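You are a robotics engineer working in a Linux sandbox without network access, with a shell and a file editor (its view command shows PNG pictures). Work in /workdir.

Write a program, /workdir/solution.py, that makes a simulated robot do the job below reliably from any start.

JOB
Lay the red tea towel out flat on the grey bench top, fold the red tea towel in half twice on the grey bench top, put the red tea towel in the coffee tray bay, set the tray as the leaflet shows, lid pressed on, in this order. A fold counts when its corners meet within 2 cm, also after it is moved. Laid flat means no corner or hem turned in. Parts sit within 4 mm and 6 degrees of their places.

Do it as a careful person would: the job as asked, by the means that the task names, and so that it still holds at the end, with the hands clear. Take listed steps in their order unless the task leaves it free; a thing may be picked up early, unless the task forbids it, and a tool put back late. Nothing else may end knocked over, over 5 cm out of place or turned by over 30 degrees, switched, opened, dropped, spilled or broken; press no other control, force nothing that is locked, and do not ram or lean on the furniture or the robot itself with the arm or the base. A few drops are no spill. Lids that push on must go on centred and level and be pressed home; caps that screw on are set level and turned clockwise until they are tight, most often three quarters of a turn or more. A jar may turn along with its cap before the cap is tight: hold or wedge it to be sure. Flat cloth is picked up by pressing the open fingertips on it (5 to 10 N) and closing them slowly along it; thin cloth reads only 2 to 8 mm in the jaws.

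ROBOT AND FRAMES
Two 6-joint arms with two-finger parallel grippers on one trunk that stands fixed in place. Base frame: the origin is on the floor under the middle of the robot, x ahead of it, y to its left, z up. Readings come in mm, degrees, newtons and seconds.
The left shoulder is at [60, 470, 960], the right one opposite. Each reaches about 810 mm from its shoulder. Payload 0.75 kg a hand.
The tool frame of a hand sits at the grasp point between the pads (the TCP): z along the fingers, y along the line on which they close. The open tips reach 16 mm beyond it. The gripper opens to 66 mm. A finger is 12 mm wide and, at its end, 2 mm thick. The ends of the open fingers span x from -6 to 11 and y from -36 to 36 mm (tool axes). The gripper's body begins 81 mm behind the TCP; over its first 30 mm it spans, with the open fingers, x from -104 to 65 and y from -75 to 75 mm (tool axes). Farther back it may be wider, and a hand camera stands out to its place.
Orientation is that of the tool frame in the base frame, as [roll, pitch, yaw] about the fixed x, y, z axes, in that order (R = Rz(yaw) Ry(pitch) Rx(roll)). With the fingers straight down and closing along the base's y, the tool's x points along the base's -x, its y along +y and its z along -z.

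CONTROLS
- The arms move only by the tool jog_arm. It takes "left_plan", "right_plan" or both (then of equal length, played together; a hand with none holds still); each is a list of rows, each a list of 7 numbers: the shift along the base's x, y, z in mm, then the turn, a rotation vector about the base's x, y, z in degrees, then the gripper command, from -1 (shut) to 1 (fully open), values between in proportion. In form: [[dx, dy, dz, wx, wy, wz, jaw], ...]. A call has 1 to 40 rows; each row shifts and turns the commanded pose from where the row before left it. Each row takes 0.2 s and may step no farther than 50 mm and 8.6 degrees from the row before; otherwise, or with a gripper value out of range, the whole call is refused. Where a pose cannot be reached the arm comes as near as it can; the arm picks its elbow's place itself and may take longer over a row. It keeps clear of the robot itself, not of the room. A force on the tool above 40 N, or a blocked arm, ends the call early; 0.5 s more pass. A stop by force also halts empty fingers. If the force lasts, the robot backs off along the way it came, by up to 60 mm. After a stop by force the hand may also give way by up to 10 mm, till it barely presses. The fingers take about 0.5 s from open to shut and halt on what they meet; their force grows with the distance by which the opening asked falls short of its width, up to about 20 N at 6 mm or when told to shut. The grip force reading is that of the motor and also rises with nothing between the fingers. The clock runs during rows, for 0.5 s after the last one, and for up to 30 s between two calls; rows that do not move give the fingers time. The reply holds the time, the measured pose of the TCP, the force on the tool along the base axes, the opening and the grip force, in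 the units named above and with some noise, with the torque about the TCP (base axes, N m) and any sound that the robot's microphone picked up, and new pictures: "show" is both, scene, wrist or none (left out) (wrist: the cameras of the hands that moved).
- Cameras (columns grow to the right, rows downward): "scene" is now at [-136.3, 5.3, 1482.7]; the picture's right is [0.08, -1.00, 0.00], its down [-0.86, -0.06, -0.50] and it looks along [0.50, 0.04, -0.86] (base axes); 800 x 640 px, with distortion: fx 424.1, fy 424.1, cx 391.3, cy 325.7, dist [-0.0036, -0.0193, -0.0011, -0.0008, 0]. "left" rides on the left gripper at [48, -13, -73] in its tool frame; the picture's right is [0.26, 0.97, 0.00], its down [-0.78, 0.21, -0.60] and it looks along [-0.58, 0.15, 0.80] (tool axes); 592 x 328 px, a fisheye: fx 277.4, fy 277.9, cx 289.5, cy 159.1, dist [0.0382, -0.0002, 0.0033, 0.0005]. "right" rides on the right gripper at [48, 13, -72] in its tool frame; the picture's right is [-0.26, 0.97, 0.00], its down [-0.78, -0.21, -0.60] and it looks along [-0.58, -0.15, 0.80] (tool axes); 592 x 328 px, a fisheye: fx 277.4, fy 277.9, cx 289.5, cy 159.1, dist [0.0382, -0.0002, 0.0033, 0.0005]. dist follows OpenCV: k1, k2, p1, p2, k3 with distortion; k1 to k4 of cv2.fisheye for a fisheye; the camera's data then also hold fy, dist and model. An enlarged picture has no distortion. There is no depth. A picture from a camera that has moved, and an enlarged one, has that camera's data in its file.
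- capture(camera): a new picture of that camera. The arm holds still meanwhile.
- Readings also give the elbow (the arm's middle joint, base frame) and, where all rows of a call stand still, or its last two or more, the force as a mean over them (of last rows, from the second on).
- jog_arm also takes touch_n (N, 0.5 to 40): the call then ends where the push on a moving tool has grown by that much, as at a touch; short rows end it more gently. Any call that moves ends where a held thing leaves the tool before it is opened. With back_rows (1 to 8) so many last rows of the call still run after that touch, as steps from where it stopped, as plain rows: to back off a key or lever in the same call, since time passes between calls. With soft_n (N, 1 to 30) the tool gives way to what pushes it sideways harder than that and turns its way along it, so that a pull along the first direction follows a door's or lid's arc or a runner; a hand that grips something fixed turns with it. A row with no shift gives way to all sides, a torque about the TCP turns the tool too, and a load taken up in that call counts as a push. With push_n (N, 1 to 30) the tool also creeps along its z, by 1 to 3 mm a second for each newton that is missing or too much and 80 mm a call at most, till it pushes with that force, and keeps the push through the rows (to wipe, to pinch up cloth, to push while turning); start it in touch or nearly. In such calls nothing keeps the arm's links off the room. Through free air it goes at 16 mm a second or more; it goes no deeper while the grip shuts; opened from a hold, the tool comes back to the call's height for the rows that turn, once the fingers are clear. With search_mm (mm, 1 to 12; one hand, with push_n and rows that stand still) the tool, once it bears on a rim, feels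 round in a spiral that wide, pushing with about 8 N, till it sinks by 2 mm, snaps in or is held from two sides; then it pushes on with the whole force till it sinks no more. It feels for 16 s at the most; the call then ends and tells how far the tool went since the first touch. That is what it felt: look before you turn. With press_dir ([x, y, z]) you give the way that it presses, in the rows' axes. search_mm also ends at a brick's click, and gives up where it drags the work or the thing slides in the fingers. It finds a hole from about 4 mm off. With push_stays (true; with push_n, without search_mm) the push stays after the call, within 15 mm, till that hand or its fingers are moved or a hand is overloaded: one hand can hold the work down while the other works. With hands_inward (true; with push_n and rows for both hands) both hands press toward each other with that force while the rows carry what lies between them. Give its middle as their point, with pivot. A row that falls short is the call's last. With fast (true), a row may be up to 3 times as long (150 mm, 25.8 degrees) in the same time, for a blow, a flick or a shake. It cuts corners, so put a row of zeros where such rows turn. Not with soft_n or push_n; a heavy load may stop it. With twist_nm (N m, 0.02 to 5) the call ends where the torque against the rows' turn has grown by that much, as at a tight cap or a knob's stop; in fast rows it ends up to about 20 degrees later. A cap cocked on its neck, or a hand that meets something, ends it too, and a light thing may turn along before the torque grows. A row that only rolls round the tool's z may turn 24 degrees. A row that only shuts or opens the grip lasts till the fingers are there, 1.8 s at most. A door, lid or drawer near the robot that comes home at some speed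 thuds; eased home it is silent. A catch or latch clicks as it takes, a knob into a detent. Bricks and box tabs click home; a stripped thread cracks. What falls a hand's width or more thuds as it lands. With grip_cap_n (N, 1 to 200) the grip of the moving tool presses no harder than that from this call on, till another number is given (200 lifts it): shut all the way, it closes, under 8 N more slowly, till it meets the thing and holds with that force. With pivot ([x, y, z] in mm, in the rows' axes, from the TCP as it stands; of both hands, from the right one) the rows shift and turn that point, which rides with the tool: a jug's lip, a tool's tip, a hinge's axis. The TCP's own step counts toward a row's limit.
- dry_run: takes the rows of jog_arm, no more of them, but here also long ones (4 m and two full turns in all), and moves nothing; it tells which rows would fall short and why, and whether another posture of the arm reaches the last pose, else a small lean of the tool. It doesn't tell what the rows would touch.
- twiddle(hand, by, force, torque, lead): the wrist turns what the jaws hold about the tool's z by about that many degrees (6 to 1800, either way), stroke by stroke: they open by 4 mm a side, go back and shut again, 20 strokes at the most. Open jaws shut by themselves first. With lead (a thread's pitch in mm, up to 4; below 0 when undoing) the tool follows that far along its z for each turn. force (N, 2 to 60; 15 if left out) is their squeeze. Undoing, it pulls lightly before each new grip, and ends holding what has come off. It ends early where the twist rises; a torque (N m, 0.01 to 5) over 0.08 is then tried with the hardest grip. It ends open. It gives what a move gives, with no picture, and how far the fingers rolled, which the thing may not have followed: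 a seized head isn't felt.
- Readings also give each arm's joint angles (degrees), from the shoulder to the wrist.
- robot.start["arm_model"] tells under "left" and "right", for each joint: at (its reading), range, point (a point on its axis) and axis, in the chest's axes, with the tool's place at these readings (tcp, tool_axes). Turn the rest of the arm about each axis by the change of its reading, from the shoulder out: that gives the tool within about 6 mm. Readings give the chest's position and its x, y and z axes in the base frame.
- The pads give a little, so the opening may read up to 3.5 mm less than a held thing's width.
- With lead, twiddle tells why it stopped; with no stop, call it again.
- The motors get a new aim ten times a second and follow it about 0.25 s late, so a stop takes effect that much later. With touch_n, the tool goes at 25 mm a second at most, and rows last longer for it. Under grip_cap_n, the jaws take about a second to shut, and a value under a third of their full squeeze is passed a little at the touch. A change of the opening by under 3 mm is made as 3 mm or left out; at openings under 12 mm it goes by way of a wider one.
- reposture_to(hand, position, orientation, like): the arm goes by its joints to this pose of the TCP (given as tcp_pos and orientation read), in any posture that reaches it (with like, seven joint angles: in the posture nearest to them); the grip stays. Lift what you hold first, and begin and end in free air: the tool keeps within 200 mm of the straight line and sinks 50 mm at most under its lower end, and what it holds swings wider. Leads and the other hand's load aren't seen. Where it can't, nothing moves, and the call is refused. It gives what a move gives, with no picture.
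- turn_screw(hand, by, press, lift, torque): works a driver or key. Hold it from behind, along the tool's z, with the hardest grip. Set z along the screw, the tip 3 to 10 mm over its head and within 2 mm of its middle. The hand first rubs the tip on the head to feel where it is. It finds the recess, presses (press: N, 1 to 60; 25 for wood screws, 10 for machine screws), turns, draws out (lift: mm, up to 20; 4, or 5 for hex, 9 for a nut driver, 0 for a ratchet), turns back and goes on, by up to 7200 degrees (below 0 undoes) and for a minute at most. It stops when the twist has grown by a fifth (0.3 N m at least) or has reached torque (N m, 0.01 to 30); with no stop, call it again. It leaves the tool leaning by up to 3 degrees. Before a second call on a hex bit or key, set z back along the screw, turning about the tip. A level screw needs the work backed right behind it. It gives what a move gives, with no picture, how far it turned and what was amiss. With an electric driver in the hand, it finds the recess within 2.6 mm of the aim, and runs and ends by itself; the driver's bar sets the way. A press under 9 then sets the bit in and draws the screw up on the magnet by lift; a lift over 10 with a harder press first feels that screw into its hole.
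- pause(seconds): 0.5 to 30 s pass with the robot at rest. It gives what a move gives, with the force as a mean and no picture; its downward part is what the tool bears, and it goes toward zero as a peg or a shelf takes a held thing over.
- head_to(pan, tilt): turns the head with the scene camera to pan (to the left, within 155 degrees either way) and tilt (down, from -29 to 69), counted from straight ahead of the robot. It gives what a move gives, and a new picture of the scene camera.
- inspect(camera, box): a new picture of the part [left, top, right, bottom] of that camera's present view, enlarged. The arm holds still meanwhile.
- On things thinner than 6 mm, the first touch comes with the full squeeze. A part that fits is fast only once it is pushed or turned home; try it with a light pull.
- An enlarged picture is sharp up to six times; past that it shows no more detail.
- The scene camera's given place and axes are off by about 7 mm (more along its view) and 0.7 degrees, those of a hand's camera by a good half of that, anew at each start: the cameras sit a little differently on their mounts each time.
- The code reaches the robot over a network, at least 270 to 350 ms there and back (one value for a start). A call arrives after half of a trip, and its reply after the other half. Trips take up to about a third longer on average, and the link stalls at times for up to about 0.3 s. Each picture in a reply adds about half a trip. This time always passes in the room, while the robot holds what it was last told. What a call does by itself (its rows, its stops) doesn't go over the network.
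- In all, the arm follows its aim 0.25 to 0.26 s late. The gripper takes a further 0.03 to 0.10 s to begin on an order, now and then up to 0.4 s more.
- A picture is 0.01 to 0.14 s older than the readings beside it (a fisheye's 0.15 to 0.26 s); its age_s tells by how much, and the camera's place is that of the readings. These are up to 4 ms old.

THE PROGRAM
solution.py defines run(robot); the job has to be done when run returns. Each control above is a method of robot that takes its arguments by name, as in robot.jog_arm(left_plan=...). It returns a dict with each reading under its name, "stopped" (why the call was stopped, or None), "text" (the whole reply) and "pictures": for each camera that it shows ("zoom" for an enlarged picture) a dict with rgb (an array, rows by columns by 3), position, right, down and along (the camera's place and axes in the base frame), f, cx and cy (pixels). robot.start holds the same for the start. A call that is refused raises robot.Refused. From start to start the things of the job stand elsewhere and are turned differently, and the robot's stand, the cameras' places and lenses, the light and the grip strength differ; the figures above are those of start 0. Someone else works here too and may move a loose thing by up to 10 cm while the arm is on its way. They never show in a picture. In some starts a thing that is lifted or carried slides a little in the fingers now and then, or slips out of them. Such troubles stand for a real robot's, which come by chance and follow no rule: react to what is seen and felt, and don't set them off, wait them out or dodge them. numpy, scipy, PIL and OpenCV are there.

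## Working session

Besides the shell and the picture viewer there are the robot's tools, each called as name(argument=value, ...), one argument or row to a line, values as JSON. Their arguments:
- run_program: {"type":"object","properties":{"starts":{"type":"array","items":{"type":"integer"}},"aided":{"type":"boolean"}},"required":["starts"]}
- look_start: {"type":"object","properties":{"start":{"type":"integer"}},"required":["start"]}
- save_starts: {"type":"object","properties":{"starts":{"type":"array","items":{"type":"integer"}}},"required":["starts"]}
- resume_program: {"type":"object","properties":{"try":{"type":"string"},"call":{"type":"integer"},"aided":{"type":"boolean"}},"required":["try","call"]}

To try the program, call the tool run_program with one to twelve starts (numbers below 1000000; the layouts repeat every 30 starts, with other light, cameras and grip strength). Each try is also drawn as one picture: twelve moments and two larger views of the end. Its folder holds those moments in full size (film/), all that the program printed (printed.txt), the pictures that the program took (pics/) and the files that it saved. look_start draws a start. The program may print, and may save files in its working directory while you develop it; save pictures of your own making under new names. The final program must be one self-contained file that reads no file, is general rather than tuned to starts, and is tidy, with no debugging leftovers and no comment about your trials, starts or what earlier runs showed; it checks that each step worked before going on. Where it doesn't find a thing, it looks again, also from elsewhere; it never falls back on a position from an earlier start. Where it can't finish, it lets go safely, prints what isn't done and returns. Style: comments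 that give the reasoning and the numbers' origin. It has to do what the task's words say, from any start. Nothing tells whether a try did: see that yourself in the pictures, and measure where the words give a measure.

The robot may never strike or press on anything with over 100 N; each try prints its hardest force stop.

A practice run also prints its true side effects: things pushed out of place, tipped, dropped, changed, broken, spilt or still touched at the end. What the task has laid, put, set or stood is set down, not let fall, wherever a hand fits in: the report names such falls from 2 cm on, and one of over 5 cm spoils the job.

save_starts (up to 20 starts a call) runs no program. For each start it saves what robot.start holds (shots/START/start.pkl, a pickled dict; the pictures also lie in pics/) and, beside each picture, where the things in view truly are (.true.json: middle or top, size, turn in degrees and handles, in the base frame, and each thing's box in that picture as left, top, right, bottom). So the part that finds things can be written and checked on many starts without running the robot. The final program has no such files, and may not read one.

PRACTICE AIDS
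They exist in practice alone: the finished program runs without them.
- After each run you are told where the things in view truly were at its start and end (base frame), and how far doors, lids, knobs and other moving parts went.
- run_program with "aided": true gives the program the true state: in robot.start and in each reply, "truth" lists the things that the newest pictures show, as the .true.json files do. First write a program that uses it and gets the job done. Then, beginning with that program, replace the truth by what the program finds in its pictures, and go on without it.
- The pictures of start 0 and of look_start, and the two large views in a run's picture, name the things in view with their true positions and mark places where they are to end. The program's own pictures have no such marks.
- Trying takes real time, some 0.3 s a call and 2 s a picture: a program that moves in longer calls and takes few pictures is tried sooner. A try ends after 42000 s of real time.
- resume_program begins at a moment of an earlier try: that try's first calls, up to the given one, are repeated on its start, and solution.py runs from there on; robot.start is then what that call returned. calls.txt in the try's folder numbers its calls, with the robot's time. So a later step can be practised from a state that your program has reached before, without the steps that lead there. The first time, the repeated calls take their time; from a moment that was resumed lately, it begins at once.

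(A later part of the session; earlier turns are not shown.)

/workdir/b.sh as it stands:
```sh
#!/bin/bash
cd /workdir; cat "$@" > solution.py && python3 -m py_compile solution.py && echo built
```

View /workdir/tmp/m.png

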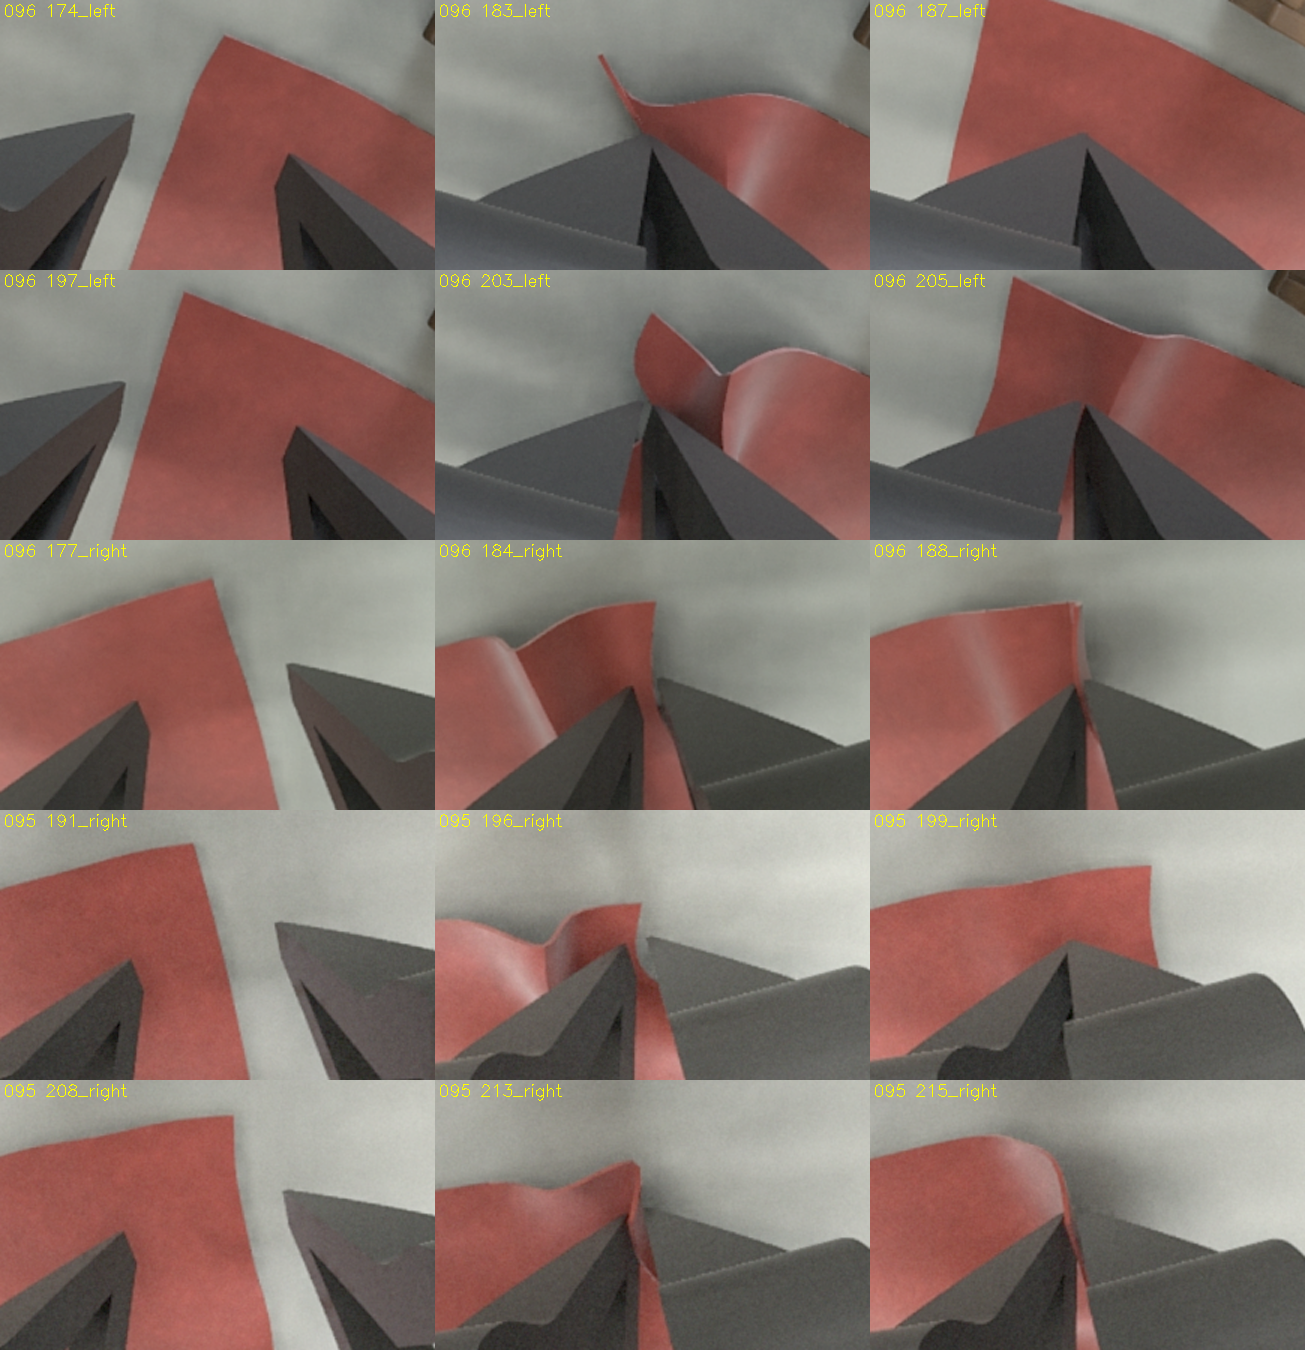

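```bash
cd /workdir && wc -l dev/*.py && cat bt.sh
```

```text
   214 dev/cloth.py
   369 dev/core.py
   311 dev/crock.py
    64 dev/dbg.py
     6 dev/e.py
     7 dev/e1.py
     4 dev/e2.py
    12 dev/e3.py
    13 dev/e_play.py
    10 dev/e_x.py
   150 dev/fit.py
   183 dev/fold.py
   155 dev/lay.py
   163 dev/lib0.py
    86 dev/pinch.py
   196 dev/see.py
   214 dev/spread.py
   115 dev/things.py
   169 dev/towel.py
   150 dev/towel_old.py
    46 dev/vis.py
     5 dev/wrap.py
  2642 total
cd /workdir; ./b.sh dev/core.py dev/fit.py dev/things.py dev/see.py dev/cloth.py dev/spread.py $(ls dev/fold.py 2>/dev/null) dev/crock.py dev/dbg.py dev/${1:-e1}.py dev/wrap.py
```

```bash
cd /workdir && cat dev/core.py dev/cloth.py
```

```text
import copy

import cv2
import numpy as np
from scipy import ndimage
from scipy.optimize import least_squares, linear_sum_assignment
from scipy.spatial import cKDTree
from scipy.spatial.transform import Rotation

# ---------------------------------------------------------------------------
# Geometry (mm, degrees, base frame)
# ---------------------------------------------------------------------------

UP = np.array([0.0, 0.0, 1.0])


def vec(*a):
    return np.array(a, float)


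def unit(v):
    v = np.asarray(v, float)
    return v / (np.linalg.norm(v) + 1e-12)


def flat(v):
    return vec(v[0], v[1], 0)


def at_height(p, z):
    return vec(p[0], p[1], z)


def dist(a, b):
    """Distance as seen from above."""
    return float(np.hypot(a[0] - b[0], a[1] - b[1]))


def heading(v):
    return float(np.degrees(np.arctan2(v[1], v[0])))


def toward(deg):
    return vec(np.cos(np.radians(deg)), np.sin(np.radians(deg)), 0)


def wrap(deg):
    return (deg + 180) % 360 - 180


def turn(axis, deg):
    return Rotation.from_rotvec(unit(axis) * deg, degrees=True).as_matrix()


def about_y(deg):
    return turn([0, 1, 0], deg)


def about_z(deg):
    return turn(UP, deg)


def rotation_vector(R):
    return Rotation.from_matrix(R).as_rotvec(degrees=True)


def between(R0, R1, t):
    return Rotation.from_rotvec(rotation_vector(R1 @ R0.T) * t, degrees=True).as_matrix() @ R0


def down(camera_side):
    """Fingers straight down, the hand camera (tool x) toward the given heading."""
    return about_z(camera_side + 180) @ about_y(180)


def leaning(R, way, deg):
    """R with the fingertips swung toward the horizontal direction `way`."""
    return turn(np.cross(flat(way), UP), deg) @ R


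# ---------------------------------------------------------------------------
# Cameras
# ---------------------------------------------------------------------------

class View:
    """One picture with the geometry of the camera that took it."""

    def __init__(self, pic):
        self.rgb = np.ascontiguousarray(pic["rgb"])
        self.position = np.array(pic["position"], float)
        self.axes = np.column_stack([pic["right"], pic["down"], pic["along"]]).astype(float)
        self.f = vec(pic["f"], pic.get("fy", pic["f"]))
        self.centre = vec(pic["cx"], pic["cy"])
        self.k = np.array(pic.get("dist", np.zeros(5)), float)
        self.fisheye = pic.get("model") == "fisheye"

    def corrected(self, error):
        """The same picture from a camera shifted (mm) and turned (degrees) about its own axes."""
        view = copy.copy(self)
        view.position = self.position + self.axes @ error[:3]
        view.axes = self.axes @ Rotation.from_rotvec(error[3:], degrees=True).as_matrix()
        return view

    def _bend(self, xy):
        x, y = xy[..., 0], xy[..., 1]
        k1, k2, p1, p2, k3 = self.k
        r2 = x * x + y * y
        s = 1 + r2 * (k1 + r2 * (k2 + r2 * k3))
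        return np.stack([x * s + 2 * p1 * x * y + p2 * (r2 + 2 * x * x),
                         y * s + p1 * (r2 + 2 * y * y) + 2 * p2 * x * y], -1)

    def _spread(self, t):
        return 1 + sum(k * t ** (2 * i + 2) for i, k in enumerate(self.k))

    def pixel(self, points):
        d = (np.asarray(points, float) - self.position) @ self.axes
        if self.fisheye:
            r = np.hypot(d[..., 0], d[..., 1]) + 1e-9
            t = np.arctan2(r, d[..., 2])
            xy = d[..., :2] * (t * self._spread(t) / r)[..., None]
        else:
            xy = self._bend(d[..., :2] / np.maximum(d[..., 2:], 1e-3))
        return self.centre + self.f * xy

    def ray(self, uv):
        seen = (np.asarray(uv, float) - self.centre) / self.f
        if self.fisheye:
            r = np.linalg.norm(seen, axis=-1, keepdims=True) + 1e-9
            t = r
            for _ in range(6):
                t = r / self._spread(t)
            d = np.concatenate([seen / r * np.sin(t), np.cos(t)], -1)
        else:
            xy = seen
            for _ in range(6):
                xy = xy + seen - self._bend(xy)
            d = np.concatenate([xy, np.ones_like(xy[..., :1])], -1)
            d /= np.linalg.norm(d, axis=-1, keepdims=True)
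        return d @ self.axes.T

    def on_level(self, uv, z):
        d = self.ray(uv)
        return self.position + d * ((z - self.position[2]) / np.minimum(d[..., 2], -1e-3))[..., None]


# ---------------------------------------------------------------------------
# Arms
# ---------------------------------------------------------------------------

# Link lengths and the upper arm's crank, as robot.start["arm_model"] gives them.
UPPER_ARM, FOREARM, HAND, CRANK = 305.9, 300.0, 200.0, 11.31
TIP = 16.0          # the fingertips reach this far beyond the TCP
TIPS = vec(4, 0, TIP)
# Outline of a finger's end as its camera sees it (tool axes, y from the jaw's face), measured in a hand picture.
FINGER = np.array([[13.2, 8.5, -4], [9, 1, TIP], [9, 0.3, TIP], [-1, 0.3, TIP], [-5.4, 0.3, -9]])
FULL_WIDTH = 66.0
# Half the play that friction leaves between aim and reading in waist, shoulder and elbow.
PLAY = vec(0.25, 0.58, 0.48)
# The joints' stiffness in N mm per degree, which matches how the force grows when the hand presses.
STIFFNESS = vec(750, 4600, 4000, 175, 650, 175)


class Arm:
    """One arm. Every move is planned from the measured pose, with the joints' play taken up."""

    def __init__(self, bot, name):
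        self.bot, self.name = bot, name
        self.side = 1 if name == "left" else -1
        self.shoulder = vec(60, 470 * self.side, 960)
        self.slack = np.zeros(3)    # the side of its play on which each joint rests, -1 to 1
        self.strain = np.zeros(6)   # how far each joint's command lies beyond it while the hand bears on something
        self.jaw = 1.0 if self.width > 30 else -1.0
        self.camera_error = np.zeros(6)

    p = property(lambda self: np.array(self.bot.now[self.name + "_tcp_pos"], float))
    R = property(lambda self: Rotation.from_euler("xyz", self.bot.now[self.name + "_orientation"], degrees=True).as_matrix())
    tips = property(lambda self: self.p + self.R @ TIPS)
    width = property(lambda self: self.bot.now[self.name + "_gripper_width"])
    force = property(lambda self: np.array(self.bot.now[self.name + "_ft_force"], float))

    def bearing(self, p):
        return heading(flat(p) - self.shoulder)

    def radial(self, p, pitch, roll=0):
        """The tool in the arm's own plane: pitch 0 is level, 90 down; roll 0 has the camera below."""
        return about_z(self.bearing(p)) @ about_y(90 + pitch) @ about_z(roll)

    def joints(self, p, R):
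        """Waist, shoulder, elbow, forearm roll, wrist pitch and wrist roll for a pose."""
        w = p - HAND * R[:, 2] - self.shoulder
        d = min(np.linalg.norm(w), UPPER_ARM + FOREARM - 0.01)
        lift = np.degrees(np.arccos((UPPER_ARM ** 2 + d * d - FOREARM ** 2) / (2 * UPPER_ARM * d)))
        bend = np.degrees(np.arccos((d * d - UPPER_ARM ** 2 - FOREARM ** 2) / (2 * UPPER_ARM * FOREARM)))
        waist = heading(w)
        shoulder = np.degrees(np.arctan2(np.hypot(w[0], w[1]), w[2])) - lift - CRANK
        M = (about_z(waist) @ about_y(shoulder + bend + CRANK)).T @ R
        pitch, roll = np.degrees(np.arccos(np.clip(M[2, 2], -1, 1))), heading(M[:, 2])
        N = (about_z(roll) @ about_y(pitch)).T @ M
        return vec(waist, shoulder, bend + CRANK, roll, pitch, heading(N[:, 0]))

    def pose(self, q):
        waist = about_z(q[0])
        fore = waist @ about_y(q[1] + q[2])
        R = fore @ about_z(q[3]) @ about_y(q[4]) @ about_z(q[5])
        upper = waist @ about_y(q[1] + CRANK)
        return self.shoulder + UPPER_ARM * upper[:, 2] + FOREARM * fore[:, 2] + HAND * R[:, 2], R

    def reaches(self, p, R):
        """True with a few degrees in hand at the shoulder (70), elbow and wrist (126, 175) limits."""
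        q = self.joints(p, R)
        return q[1] < 66 and q[2] > 28 and abs(q[3]) < 168 and 8 < q[4] < 121 and abs(q[5]) < 168

    def _aim(self, p, R):
        """The command that brings the arm to rest at a pose, given its sag and its play."""
        q = self.joints(p, R) + self.strain
        q[:3] += vec(0, -0.0022 * dist(p, self.shoulder), -0.5) + PLAY * self.slack
        return self.pose(q)

    def aims(self, way):
        """Commands for the present pose and for each (p, R) of a way."""
        p0, R0 = self.p, self.R
        out = [self._aim(p0, R0)]
        self.strain = np.zeros(6)
        for p, R in way:
            p, R = np.asarray(p, float), R0 if R is None else R
            t = 1 - min(1.0, 15 / (np.linalg.norm(p - p0) + 1e-6))
            change = (self.joints(p, R) - self.joints(p0 + (p - p0) * t, between(R0, R, t)))[:3]
            self.slack = np.where(np.abs(change) > 0.09, np.sign(change), self.slack)
            out.append(self._aim(p, R))
            p0, R0 = p, R
        return out

    def arc(self, p, R, n=8, start=None):
        """Waypoints along which all joints turn evenly, so that the wrist never flips."""
        q0, q1 = self.joints(*(start or (self.p, self.R))), self.joints(p, R)
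        return [self.pose(q0 + (q1 - q0) * t) for t in np.linspace(0, 1, n + 1)[1:]]

    def move(self, *way, **how):
        return self.bot.move({self: way}, **how)

    def go(self, p, R=None, **how):
        return self.move((p, R), **how)

    def bear(self, p, R, **how):
        """Aim at a pose below a surface: the soft arm then presses with 0.5 to 1.3 N for each mm."""
        reply = self.go(p, R, **how)
        if not reply["stopped"]:
            self.strain = self.joints(p, R) - self.joints(self.p, self.R)
        return reply

    def load(self, force):
        """Press with the fingertips by so much more. Each joint takes up just its share, so they do not skid."""
        q = self.joints(self.p, self.R)
        levers = np.array([(p + R @ TIPS - self.tips) / np.radians(0.1) for p, R in map(self.pose, q + 0.1 * np.eye(6))])
        p0, R0 = self.pose(q + self.strain)
        self.strain = self.strain + levers @ force / STIFFNESS
        p1, R1 = self.pose(q + self.strain)
        if self.rows([[*(p1 - p0) / 3, *rotation_vector(R1 @ R0.T) / 3, self.jaw]] * 3 + still(self, 3))["stopped"]:
            self.strain = np.zeros(6)
        return self.strain.any()

    def settle(self, p, R, within=1.5, tries=4, **how):
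        """Go to a pose and correct until the reading agrees with it."""
        for _ in range(tries):
            self.go(p, R, **how)
            if np.linalg.norm(self.p - p) < within:
                break

    def rows(self, rows, **options):
        return self.bot.rows({self: rows}, **options)

    def grip(self, width, **options):
        return self.rows([[0, 0, 0, 0, 0, 0, jaw_for(width)]], **options)

    def swing(self, p, R, **how):
        return self.move(*self.arc(p, R), **how)

    def look(self):
        return View(self.bot.call("capture", camera=self.name)["pictures"][self.name]).corrected(self.camera_error)

    def calibrate(self):
        """Find the open fingertips in the hand's picture and put its camera right by them.

        The fingers are dark, so this needs something lighter behind them; it tells whether that was so."""
        view = View(self.bot.call("capture", camera=self.name)["pictures"][self.name])
        light = np.log(cv2.GaussianBlur(view.rgb.max(2).astype(np.float32), (0, 0), 0.7) + 10)
        points, seen, search = [], [], 26
        for side in (-1, 1):
            outline = self.p + ((FINGER + [0, self.width / 2, 0]) * [1, side, 1]) @ self.R.T
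            uv = view.pixel(outline)
            left, top = origin = np.floor(uv.min(0)).astype(int) - 5
            columns, rows = np.ceil(uv.max(0)).astype(int) + 6 - origin
            edge = np.zeros((rows, columns), np.float32)
            for a, b in zip(uv[:-1], uv[1:]):
                outward = 1.5 * side * unit([a[1] - b[1], b[0] - a[0]])
                for point in np.linspace(a, b, 2 * int(np.linalg.norm(b - a)) + 2):
                    for sign in (1, -1):
                        edge[tuple(np.round(point + sign * outward - origin).astype(int)[::-1])] += sign
            window = light[top - search:top + rows + search, left - search:left + columns + search]
            _, contrast, _, at = cv2.minMaxLoc(cv2.matchTemplate(window, edge / edge.clip(0).sum(), cv2.TM_CCORR))
            if contrast < 0.4:
                return False
            points.append(outline[2])
            seen.append(uv[2] + at - search)
        likely = vec(2.5, 2.5, 4, 0.35, 0.35, 0.35)     # the size of the mount's errors, as specified
        self.camera_error = least_squares(
            lambda e: np.concatenate([(view.corrected(e).pixel(points) - seen).ravel(), e / likely]), np.zeros(6)).x
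        return True


def still(arm, n):
    return [[0, 0, 0, 0, 0, 0, arm.jaw]] * n


def jaw_for(width):
    return float(np.clip(2 * width / FULL_WIDTH - 1, -1, 1))


class Bot:
    """The robot with its latest readings."""

    def __init__(self, robot):
        self.robot = robot
        self.now = dict(robot.start)
        self.scene = View(robot.start["pictures"]["scene"]) if "scene" in robot.start.get("pictures", {}) else None
        self.scene_error = np.zeros(6)
        self.left, self.right = Arm(self, "left"), Arm(self, "right")

    def call(self, control, **arguments):
        reply = getattr(self.robot, control)(**arguments)
        self.now.update(reply)
        if "scene" in reply.get("pictures", {}):
            self.scene = View(reply["pictures"]["scene"]).corrected(self.scene_error)
        return reply

    def rows(self, plans, **options):
        for arm, rows in plans.items():
            arm.jaw = rows[-1][6]
        return self.call("jog_arm", **{arm.name + "_plan": np.array(rows, float).tolist() for arm, rows in plans.items()},
                         **options)

    def move(self, ways, step=35, twist=7.5, width=None, **options):
        """Move one arm or both in step through their waypoints; `step` is mm per 0.2 s row."""
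        aims = {arm: arm.aims(way) for arm, way in ways.items()}
        plans = {arm: [] for arm in ways}
        for i in range(len(next(iter(ways.values())))):
            legs = {arm: np.concatenate([a[i + 1][0] - a[i][0], rotation_vector(a[i + 1][1] @ a[i][1].T)])
                    for arm, a in aims.items()}
            n = int(np.ceil(max(max(np.linalg.norm(leg[:3]) / step, np.linalg.norm(leg[3:]) / twist, 1)
                                for leg in legs.values())))
            for arm, leg in legs.items():
                if width is not None:
                    arm.jaw = jaw_for(width)
                plans[arm] += [(leg / n).tolist() + [arm.jaw]] * n
        for first in range(0, len(next(iter(plans.values()))), 40):
            reply = self.rows({arm: rows[first:first + 40] for arm, rows in plans.items()}, **options)
            if reply["stopped"]:
                break
        return reply

    def zoom(self, point, size):
        """An enlarged picture, `size` scene pixels wide, around a point."""
        rows, columns = self.scene.rgb.shape[:2]
        half = np.minimum(vec(size, 0.8 * size), vec(columns, rows)) / 2
        middle = np.clip(self.scene.pixel(point), half, vec(columns, rows) - half)
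        box = [int(a) for a in (*(middle - half), *(middle + half))]
        return View(self.call("inspect", camera="scene", box=box)["pictures"]["zoom"]).corrected(self.scene_error)


# ---------------------------------------------------------------------------
# Handling cloth
# ---------------------------------------------------------------------------

PRESS = dict(push_n=6, press_dir=[0, 0, -1])
AHEAD = vec(1, 0, 0)


def holding(arm):
    """Empty jaws shut to 0.0 mm, and one layer of cloth reads about 1."""
    return arm.jaw < -0.9 and arm.width > 0.3


def keep(*arms):
    if not all(map(holding, arms)):
        L('   widths',[a.width for a in arms])
        raise Undone("the towel left the fingers")


def travel(arm, p, R, height=880):
    """A way to a pose: straight up to a height that clears everything on the bench, across, and down."""
    start = at_height(arm.p, max(arm.p[2], height)), arm.R
    return [start, *arm.arc(at_height(p, max(p[2], height)), R, start=start), (p, R)]


def reaching(arm, tips, R):
    """The pose with the fingertips at a point, swung outward from R only as far as the reach demands."""
    for lean in range(0, 60, 3):
        Q = leaning(R, toward(arm.bearing(tips)), lean)
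        roll = arm.joints(tips - Q @ TIPS, Q)[5]
        Q = Q @ about_z(np.clip(roll, -165, 165) - roll)
        if arm.reaches(tips - Q @ TIPS, Q):
            break
    return tips - Q @ TIPS, Q


def upright(arm, spot, closing, tilts=(-9, 6), side=None):
    """Fingers closing along a level direction, leaning about it only as far as the reach demands."""
    if side is None:
        side = max(heading(closing) + vec(90, -90), key=lambda side: abs(wrap(side - arm.bearing(spot))))
    outward = toward(side) * np.sign(toward(side) @ (spot - arm.shoulder))
    for lean in range(0, 46, 3):
        R = leaning(down(side), outward, lean)
        if all(arm.reaches(at_height(spot, BENCH - 4) - TIP * R[:, 2], leaning(R, closing, tilt)) for tilt in tilts):
            return R
    raise Undone("it lies out of reach")


def park(bot, *arms):
    """Take hands to the sides, out of the head's view."""
    ways = {}
    for arm in arms:
        p = vec(300, 680 * arm.side, 1040)
        ways[arm] = travel(arm, p, arm.radial(p, 90, np.clip(arm.joints(arm.p, arm.R)[5], -90, 90)), 900)
    bot.move(ways, step=48, twist=8.4)


def try_pinch(bot, hems, Rs, thick, bias):
    Rs = dict(Rs)

    def over(arm, height, tilt=0):
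        R = leaning(Rs[arm], hems[arm].inward, tilt)
        return at_height(hems[arm].spot, height) - R @ TIPS, R
    bot.move({arm: travel(arm, *over(arm, BENCH + 45, -9), 880 if dist(arm.tips, hem.spot) > 50 else 0)
              for arm, hem in hems.items()}, width=FULL_WIDTH, step=45)
    touch, plans = {}, {}
    for arm, hem in hems.items():
        arm.calibrate()
        f=hem.align(arm.look(), 32); hem.f=f
    for arm, hem in hems.items():
        # The hand's true lean is off by some degrees, and a finger that hovers catches nothing. So it lands
        # on its inner finger and rolls over until the torque tells that the outer one bears too.
        arm.move(over(arm, BENCH + 25, -9), over(arm, BENCH + 13, -9), step=12, width=hem.width + 6)
        arm.rows(still(arm, 6), **PRESS)
        arm.rows([[0, 0, 0, *(0.8 * np.cross(hem.inward, UP)), arm.jaw]] * 23, twist_nm=0.15, **PRESS)
        hem.lv=rotation_vector(arm.R@Rs[arm].T)@np.cross(hem.inward,UP)
        Rs[arm], touch[arm] = arm.R, arm.tips[2]
        arm.move((arm.p + 20 * UP, None), over(arm, touch[arm] + 14), step=12, width=hem.width)
    for arm, hem in hems.items():
        slope = Rs[arm][2, 1] * flat(Rs[arm][:, 1])
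        f=hem.align(arm.look(), 25, lambda p: touch[arm] + (p - arm.tips) @ slope)
        arm.settle(*over(arm, touch[arm] + 6), step=8); L('    ',arm.name[0],'shift',hem.f[:2],f[:2],'level %.1f z %.0f'%(hem.lv,touch[arm]),'off',arm.p-over(arm,touch[arm]+6)[0])
        # Closing, the hand follows so that the inner finger keeps its place, and rolls to keep the outer one down.
        widths = np.append(np.linspace(arm.width, 12, 7), [0, 0, 0])
        rolls = np.diff(np.degrees(thick / np.maximum(widths, 14))) + bias * (np.arange(9) == 0)
        plans[arm] = still(arm, 8) + [[*(less / 2 * hem.inward), *(roll * np.cross(hem.inward, UP)), jaw_for(width)]
                                      for less, roll, width in zip(-np.diff(widths), rolls, widths[1:])]
    bot.rows(plans, **PRESS); w=[a.width for a in hems]; [a.look() for a in hems]
    bot.move({arm: [(arm.p + 30 * UP, None)] for arm in hems}, step=8); L(_n[0],'  pinched',w,[(a.width,bot.now[a.name+'_grasp_force']) for a in hems]); [a.look() for a in hems]


def pinch(bot, hems, Rs=None, thick=0.2, bias=0.0, tries=3):
    """Pinch the cloth, {arm: Hem}, and raise it a little. A hand that comes up empty tries again further in."""
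    Rs = Rs or {arm: upright(arm, hem.spot, hem.inward) for arm, hem in hems.items()}
    for _ in range(tries):
        try_pinch(bot, hems, Rs, thick, bias)
        hems = {arm: hem for arm, hem in hems.items() if not holding(arm)}
        if not hems:
            return
        for hem in hems.values():
            hem.depth += 4
    raise Undone("the cloth could not be pinched")


class Pair:
    """Both hands on one edge of the towel, moved as one."""

    def __init__(self, bot, span, Rs):
        """`Rs` are the hands' orientations for when the edge runs from right to left."""
        self.bot, self.span, self.Rs, self.arms = bot, span, Rs, (bot.left, bot.right)

    def pose(self, arm, tips, ahead, lean):
        return reaching(arm, tips, leaning(about_z(ahead) @ self.Rs[arm], toward(ahead), lean))

    def go(self, *way, **how):
        """Waypoints are (the middle between the fingertips, the heading square to the edge, the lean along it)."""
        self.bot.move({arm: [self.pose(arm, middle + arm.side * self.span / 2 * toward(ahead + 90), ahead, lean)
                             for middle, ahead, lean in way] for arm in self.arms}, **how)
        keep(*self.arms)


def drag(bot, paths):
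    """Slide the towel under the shut fingertips, {arm: ten points}. Its layers cling to each other more than to the bench."""
    def pose(arm, p, z):
        return reaching(arm, at_height(p, z), leaning(down(arm.bearing(p) + 180), toward(arm.bearing(p)), 12))
    lightly = dict(PRESS, push_n=3)
    bot.move({arm: travel(arm, *pose(arm, path[0], BENCH + 40)) for arm, path in paths.items()}, width=0, step=45)
    bot.move({arm: [pose(arm, path[0], BENCH + 12)] for arm, path in paths.items()}, step=10)
    bot.rows({arm: still(arm, 8) for arm in paths}, **lightly)
    for k in (1, 4, 7):
        bot.move({arm: [pose(arm, p, arm.tips[2]) for p in path[k:k + 3]] for arm, path in paths.items()}, step=4, **lightly)
    bot.move({arm: [(arm.p + 45 * UP, None)] for arm in paths}, step=12)
    park(bot, *paths)


def comb_out(bot, arms, way, length):
    """Open just enough to let the cloth run, and stroke its edge flat in leaving."""
    bot.move({arm: [(arm.p, None)] for arm in arms}, width=16)
    bot.call("pause", seconds=0.5)
    bot.move({arm: [reaching(arm, arm.tips + step, arm.R) for step in
                    (0.45 * length * way - 6 * UP, length * way - 8 * UP, length * way + 30 * UP)] for arm in arms}, step=8)


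def hang(bot, holder, twist):
    """Hold the towel up so that its lowest corner is at a handy height, and return about where that is."""
    def hold(z):
        p = vec(350, 30 * holder.side, z)
        holder.swing(p, about_z(twist * holder.side) @ holder.radial(p, (1400 - z) * 0.18), step=25)
        bot.call("pause", seconds=1)
        keep(holder)
    hold(1400)
    below = holder.p[2] - neck(bot.zoom(at_height(holder.p, 1120), 440), holder.p)[2]
    hold(np.clip(1150 + below, 1340, 1480))
    return at_height(holder.p, max(holder.p[2] - below, 1020))


def catch_pose(arm, p):
    return about_z(-20 * arm.side) @ arm.radial(p, -25, 180)


def wait_pose(arm):
    p = at_height(arm.shoulder + 420 * toward(-38 * arm.side), 1150)
    return p, catch_pose(arm, p)


def neck(view, near):
    """The middle of the hanging towel 20 mm above its lowest point, on the upright plane through `near`."""
    points = hanging_outline(view, near)
    low, across = lowest(points), np.cross(UP, unit(flat(near - view.position)))
    band = (points[(np.abs(points[:, 2] - low[2] - 20) < 3) & (np.hypot(*(points - low)[:, :2].T) < 60)] - low) @ across
    return low + 20 * UP + across * (band.min(initial=20) + band.max(initial=-20)) / 2


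def catch(bot, arm, holder, twist, deeper):
    """Take the lowest corner of the hanging towel. Returns how far below the holder it hung, or 0."""
    spot = hang(bot, holder, twist)
    plumb = holder.p; z0=spot[2]
    R = catch_pose(arm, spot)
    ahead = unit(flat(R[:, 2]))
    across = np.cross(UP, ahead)
    # The hand's true place is centimetres off up here, so it goes by its own camera: four looks from
    # side to side, of which only those count that show the corner between the fingers.
    origins, rays = [], []
    for k in range(9):
        arm.go(spot - 110 * ahead + (0, 25, -42, 42)[len(rays)] * across - 30 * UP, R, width=FULL_WIDTH)
        view = arm.look()
        seen = neck(view, spot)
        if abs((view.position + 95 * unit(seen - view.position) - arm.p) @ R[:, 1]) < 27 and abs(seen[2] - spot[2]) < 45:
            origins.append(view.position)
            rays.append(unit(seen - view.position))
            seen, miss = meet(origins, rays) if len(rays) > 1 else (seen, 0)
        spot = np.clip(seen, at_height(plumb - 130, 990), plumb + (130, 130, -90))
        if len(rays) == 4:
            break
    arm.go(spot - 50 * ahead - 42 * UP, R)
    grasp = neck(arm.look(), spot) + deeper * ahead
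    arm.move((grasp - 45 * UP - 30 * ahead, R), (grasp - 45 * UP, R), (grasp - 15 * UP, R), step=20)
    arm.go(grasp, R, step=8)
    arm.grip(0); arm.look(); C=corners(bot); L(_n[0],'  catch',arm.name[0],'z0 %.0f'%z0,spot,'k %d miss %.1f len %.0f w %.1f'%(k,miss,plumb[2]-spot[2],arm.width),'true d',np.sort(np.linalg.norm(C-holder.p,axis=1)).round(),np.linalg.norm(C-arm.p,axis=1).min().round())
    if holding(arm):
        return plumb[2] - spot[2]
    arm.grip(FULL_WIDTH)
    arm.go(spot - 110 * ahead - 50 * UP, R)
    return 0


def hand_over(bot, holder, taker):
    """The holder lets go, beside the other hand so that the towel falls clear of it."""
    high, low = vec(360, 110 * holder.side, 1300), vec(360, 110 * taker.side, 1200)
    bot.move({holder: holder.arc(high, holder.radial(high, 30)), taker: taker.arc(low, taker.radial(low, 35, 60 * taker.side))})
    holder.grip(FULL_WIDTH)
    holder.go(holder.p - 90 * toward(holder.bearing(high)))
    p = vec(380, 60 * taker.side, 1320)
    taker.swing(p, taker.radial(p, 20))
```

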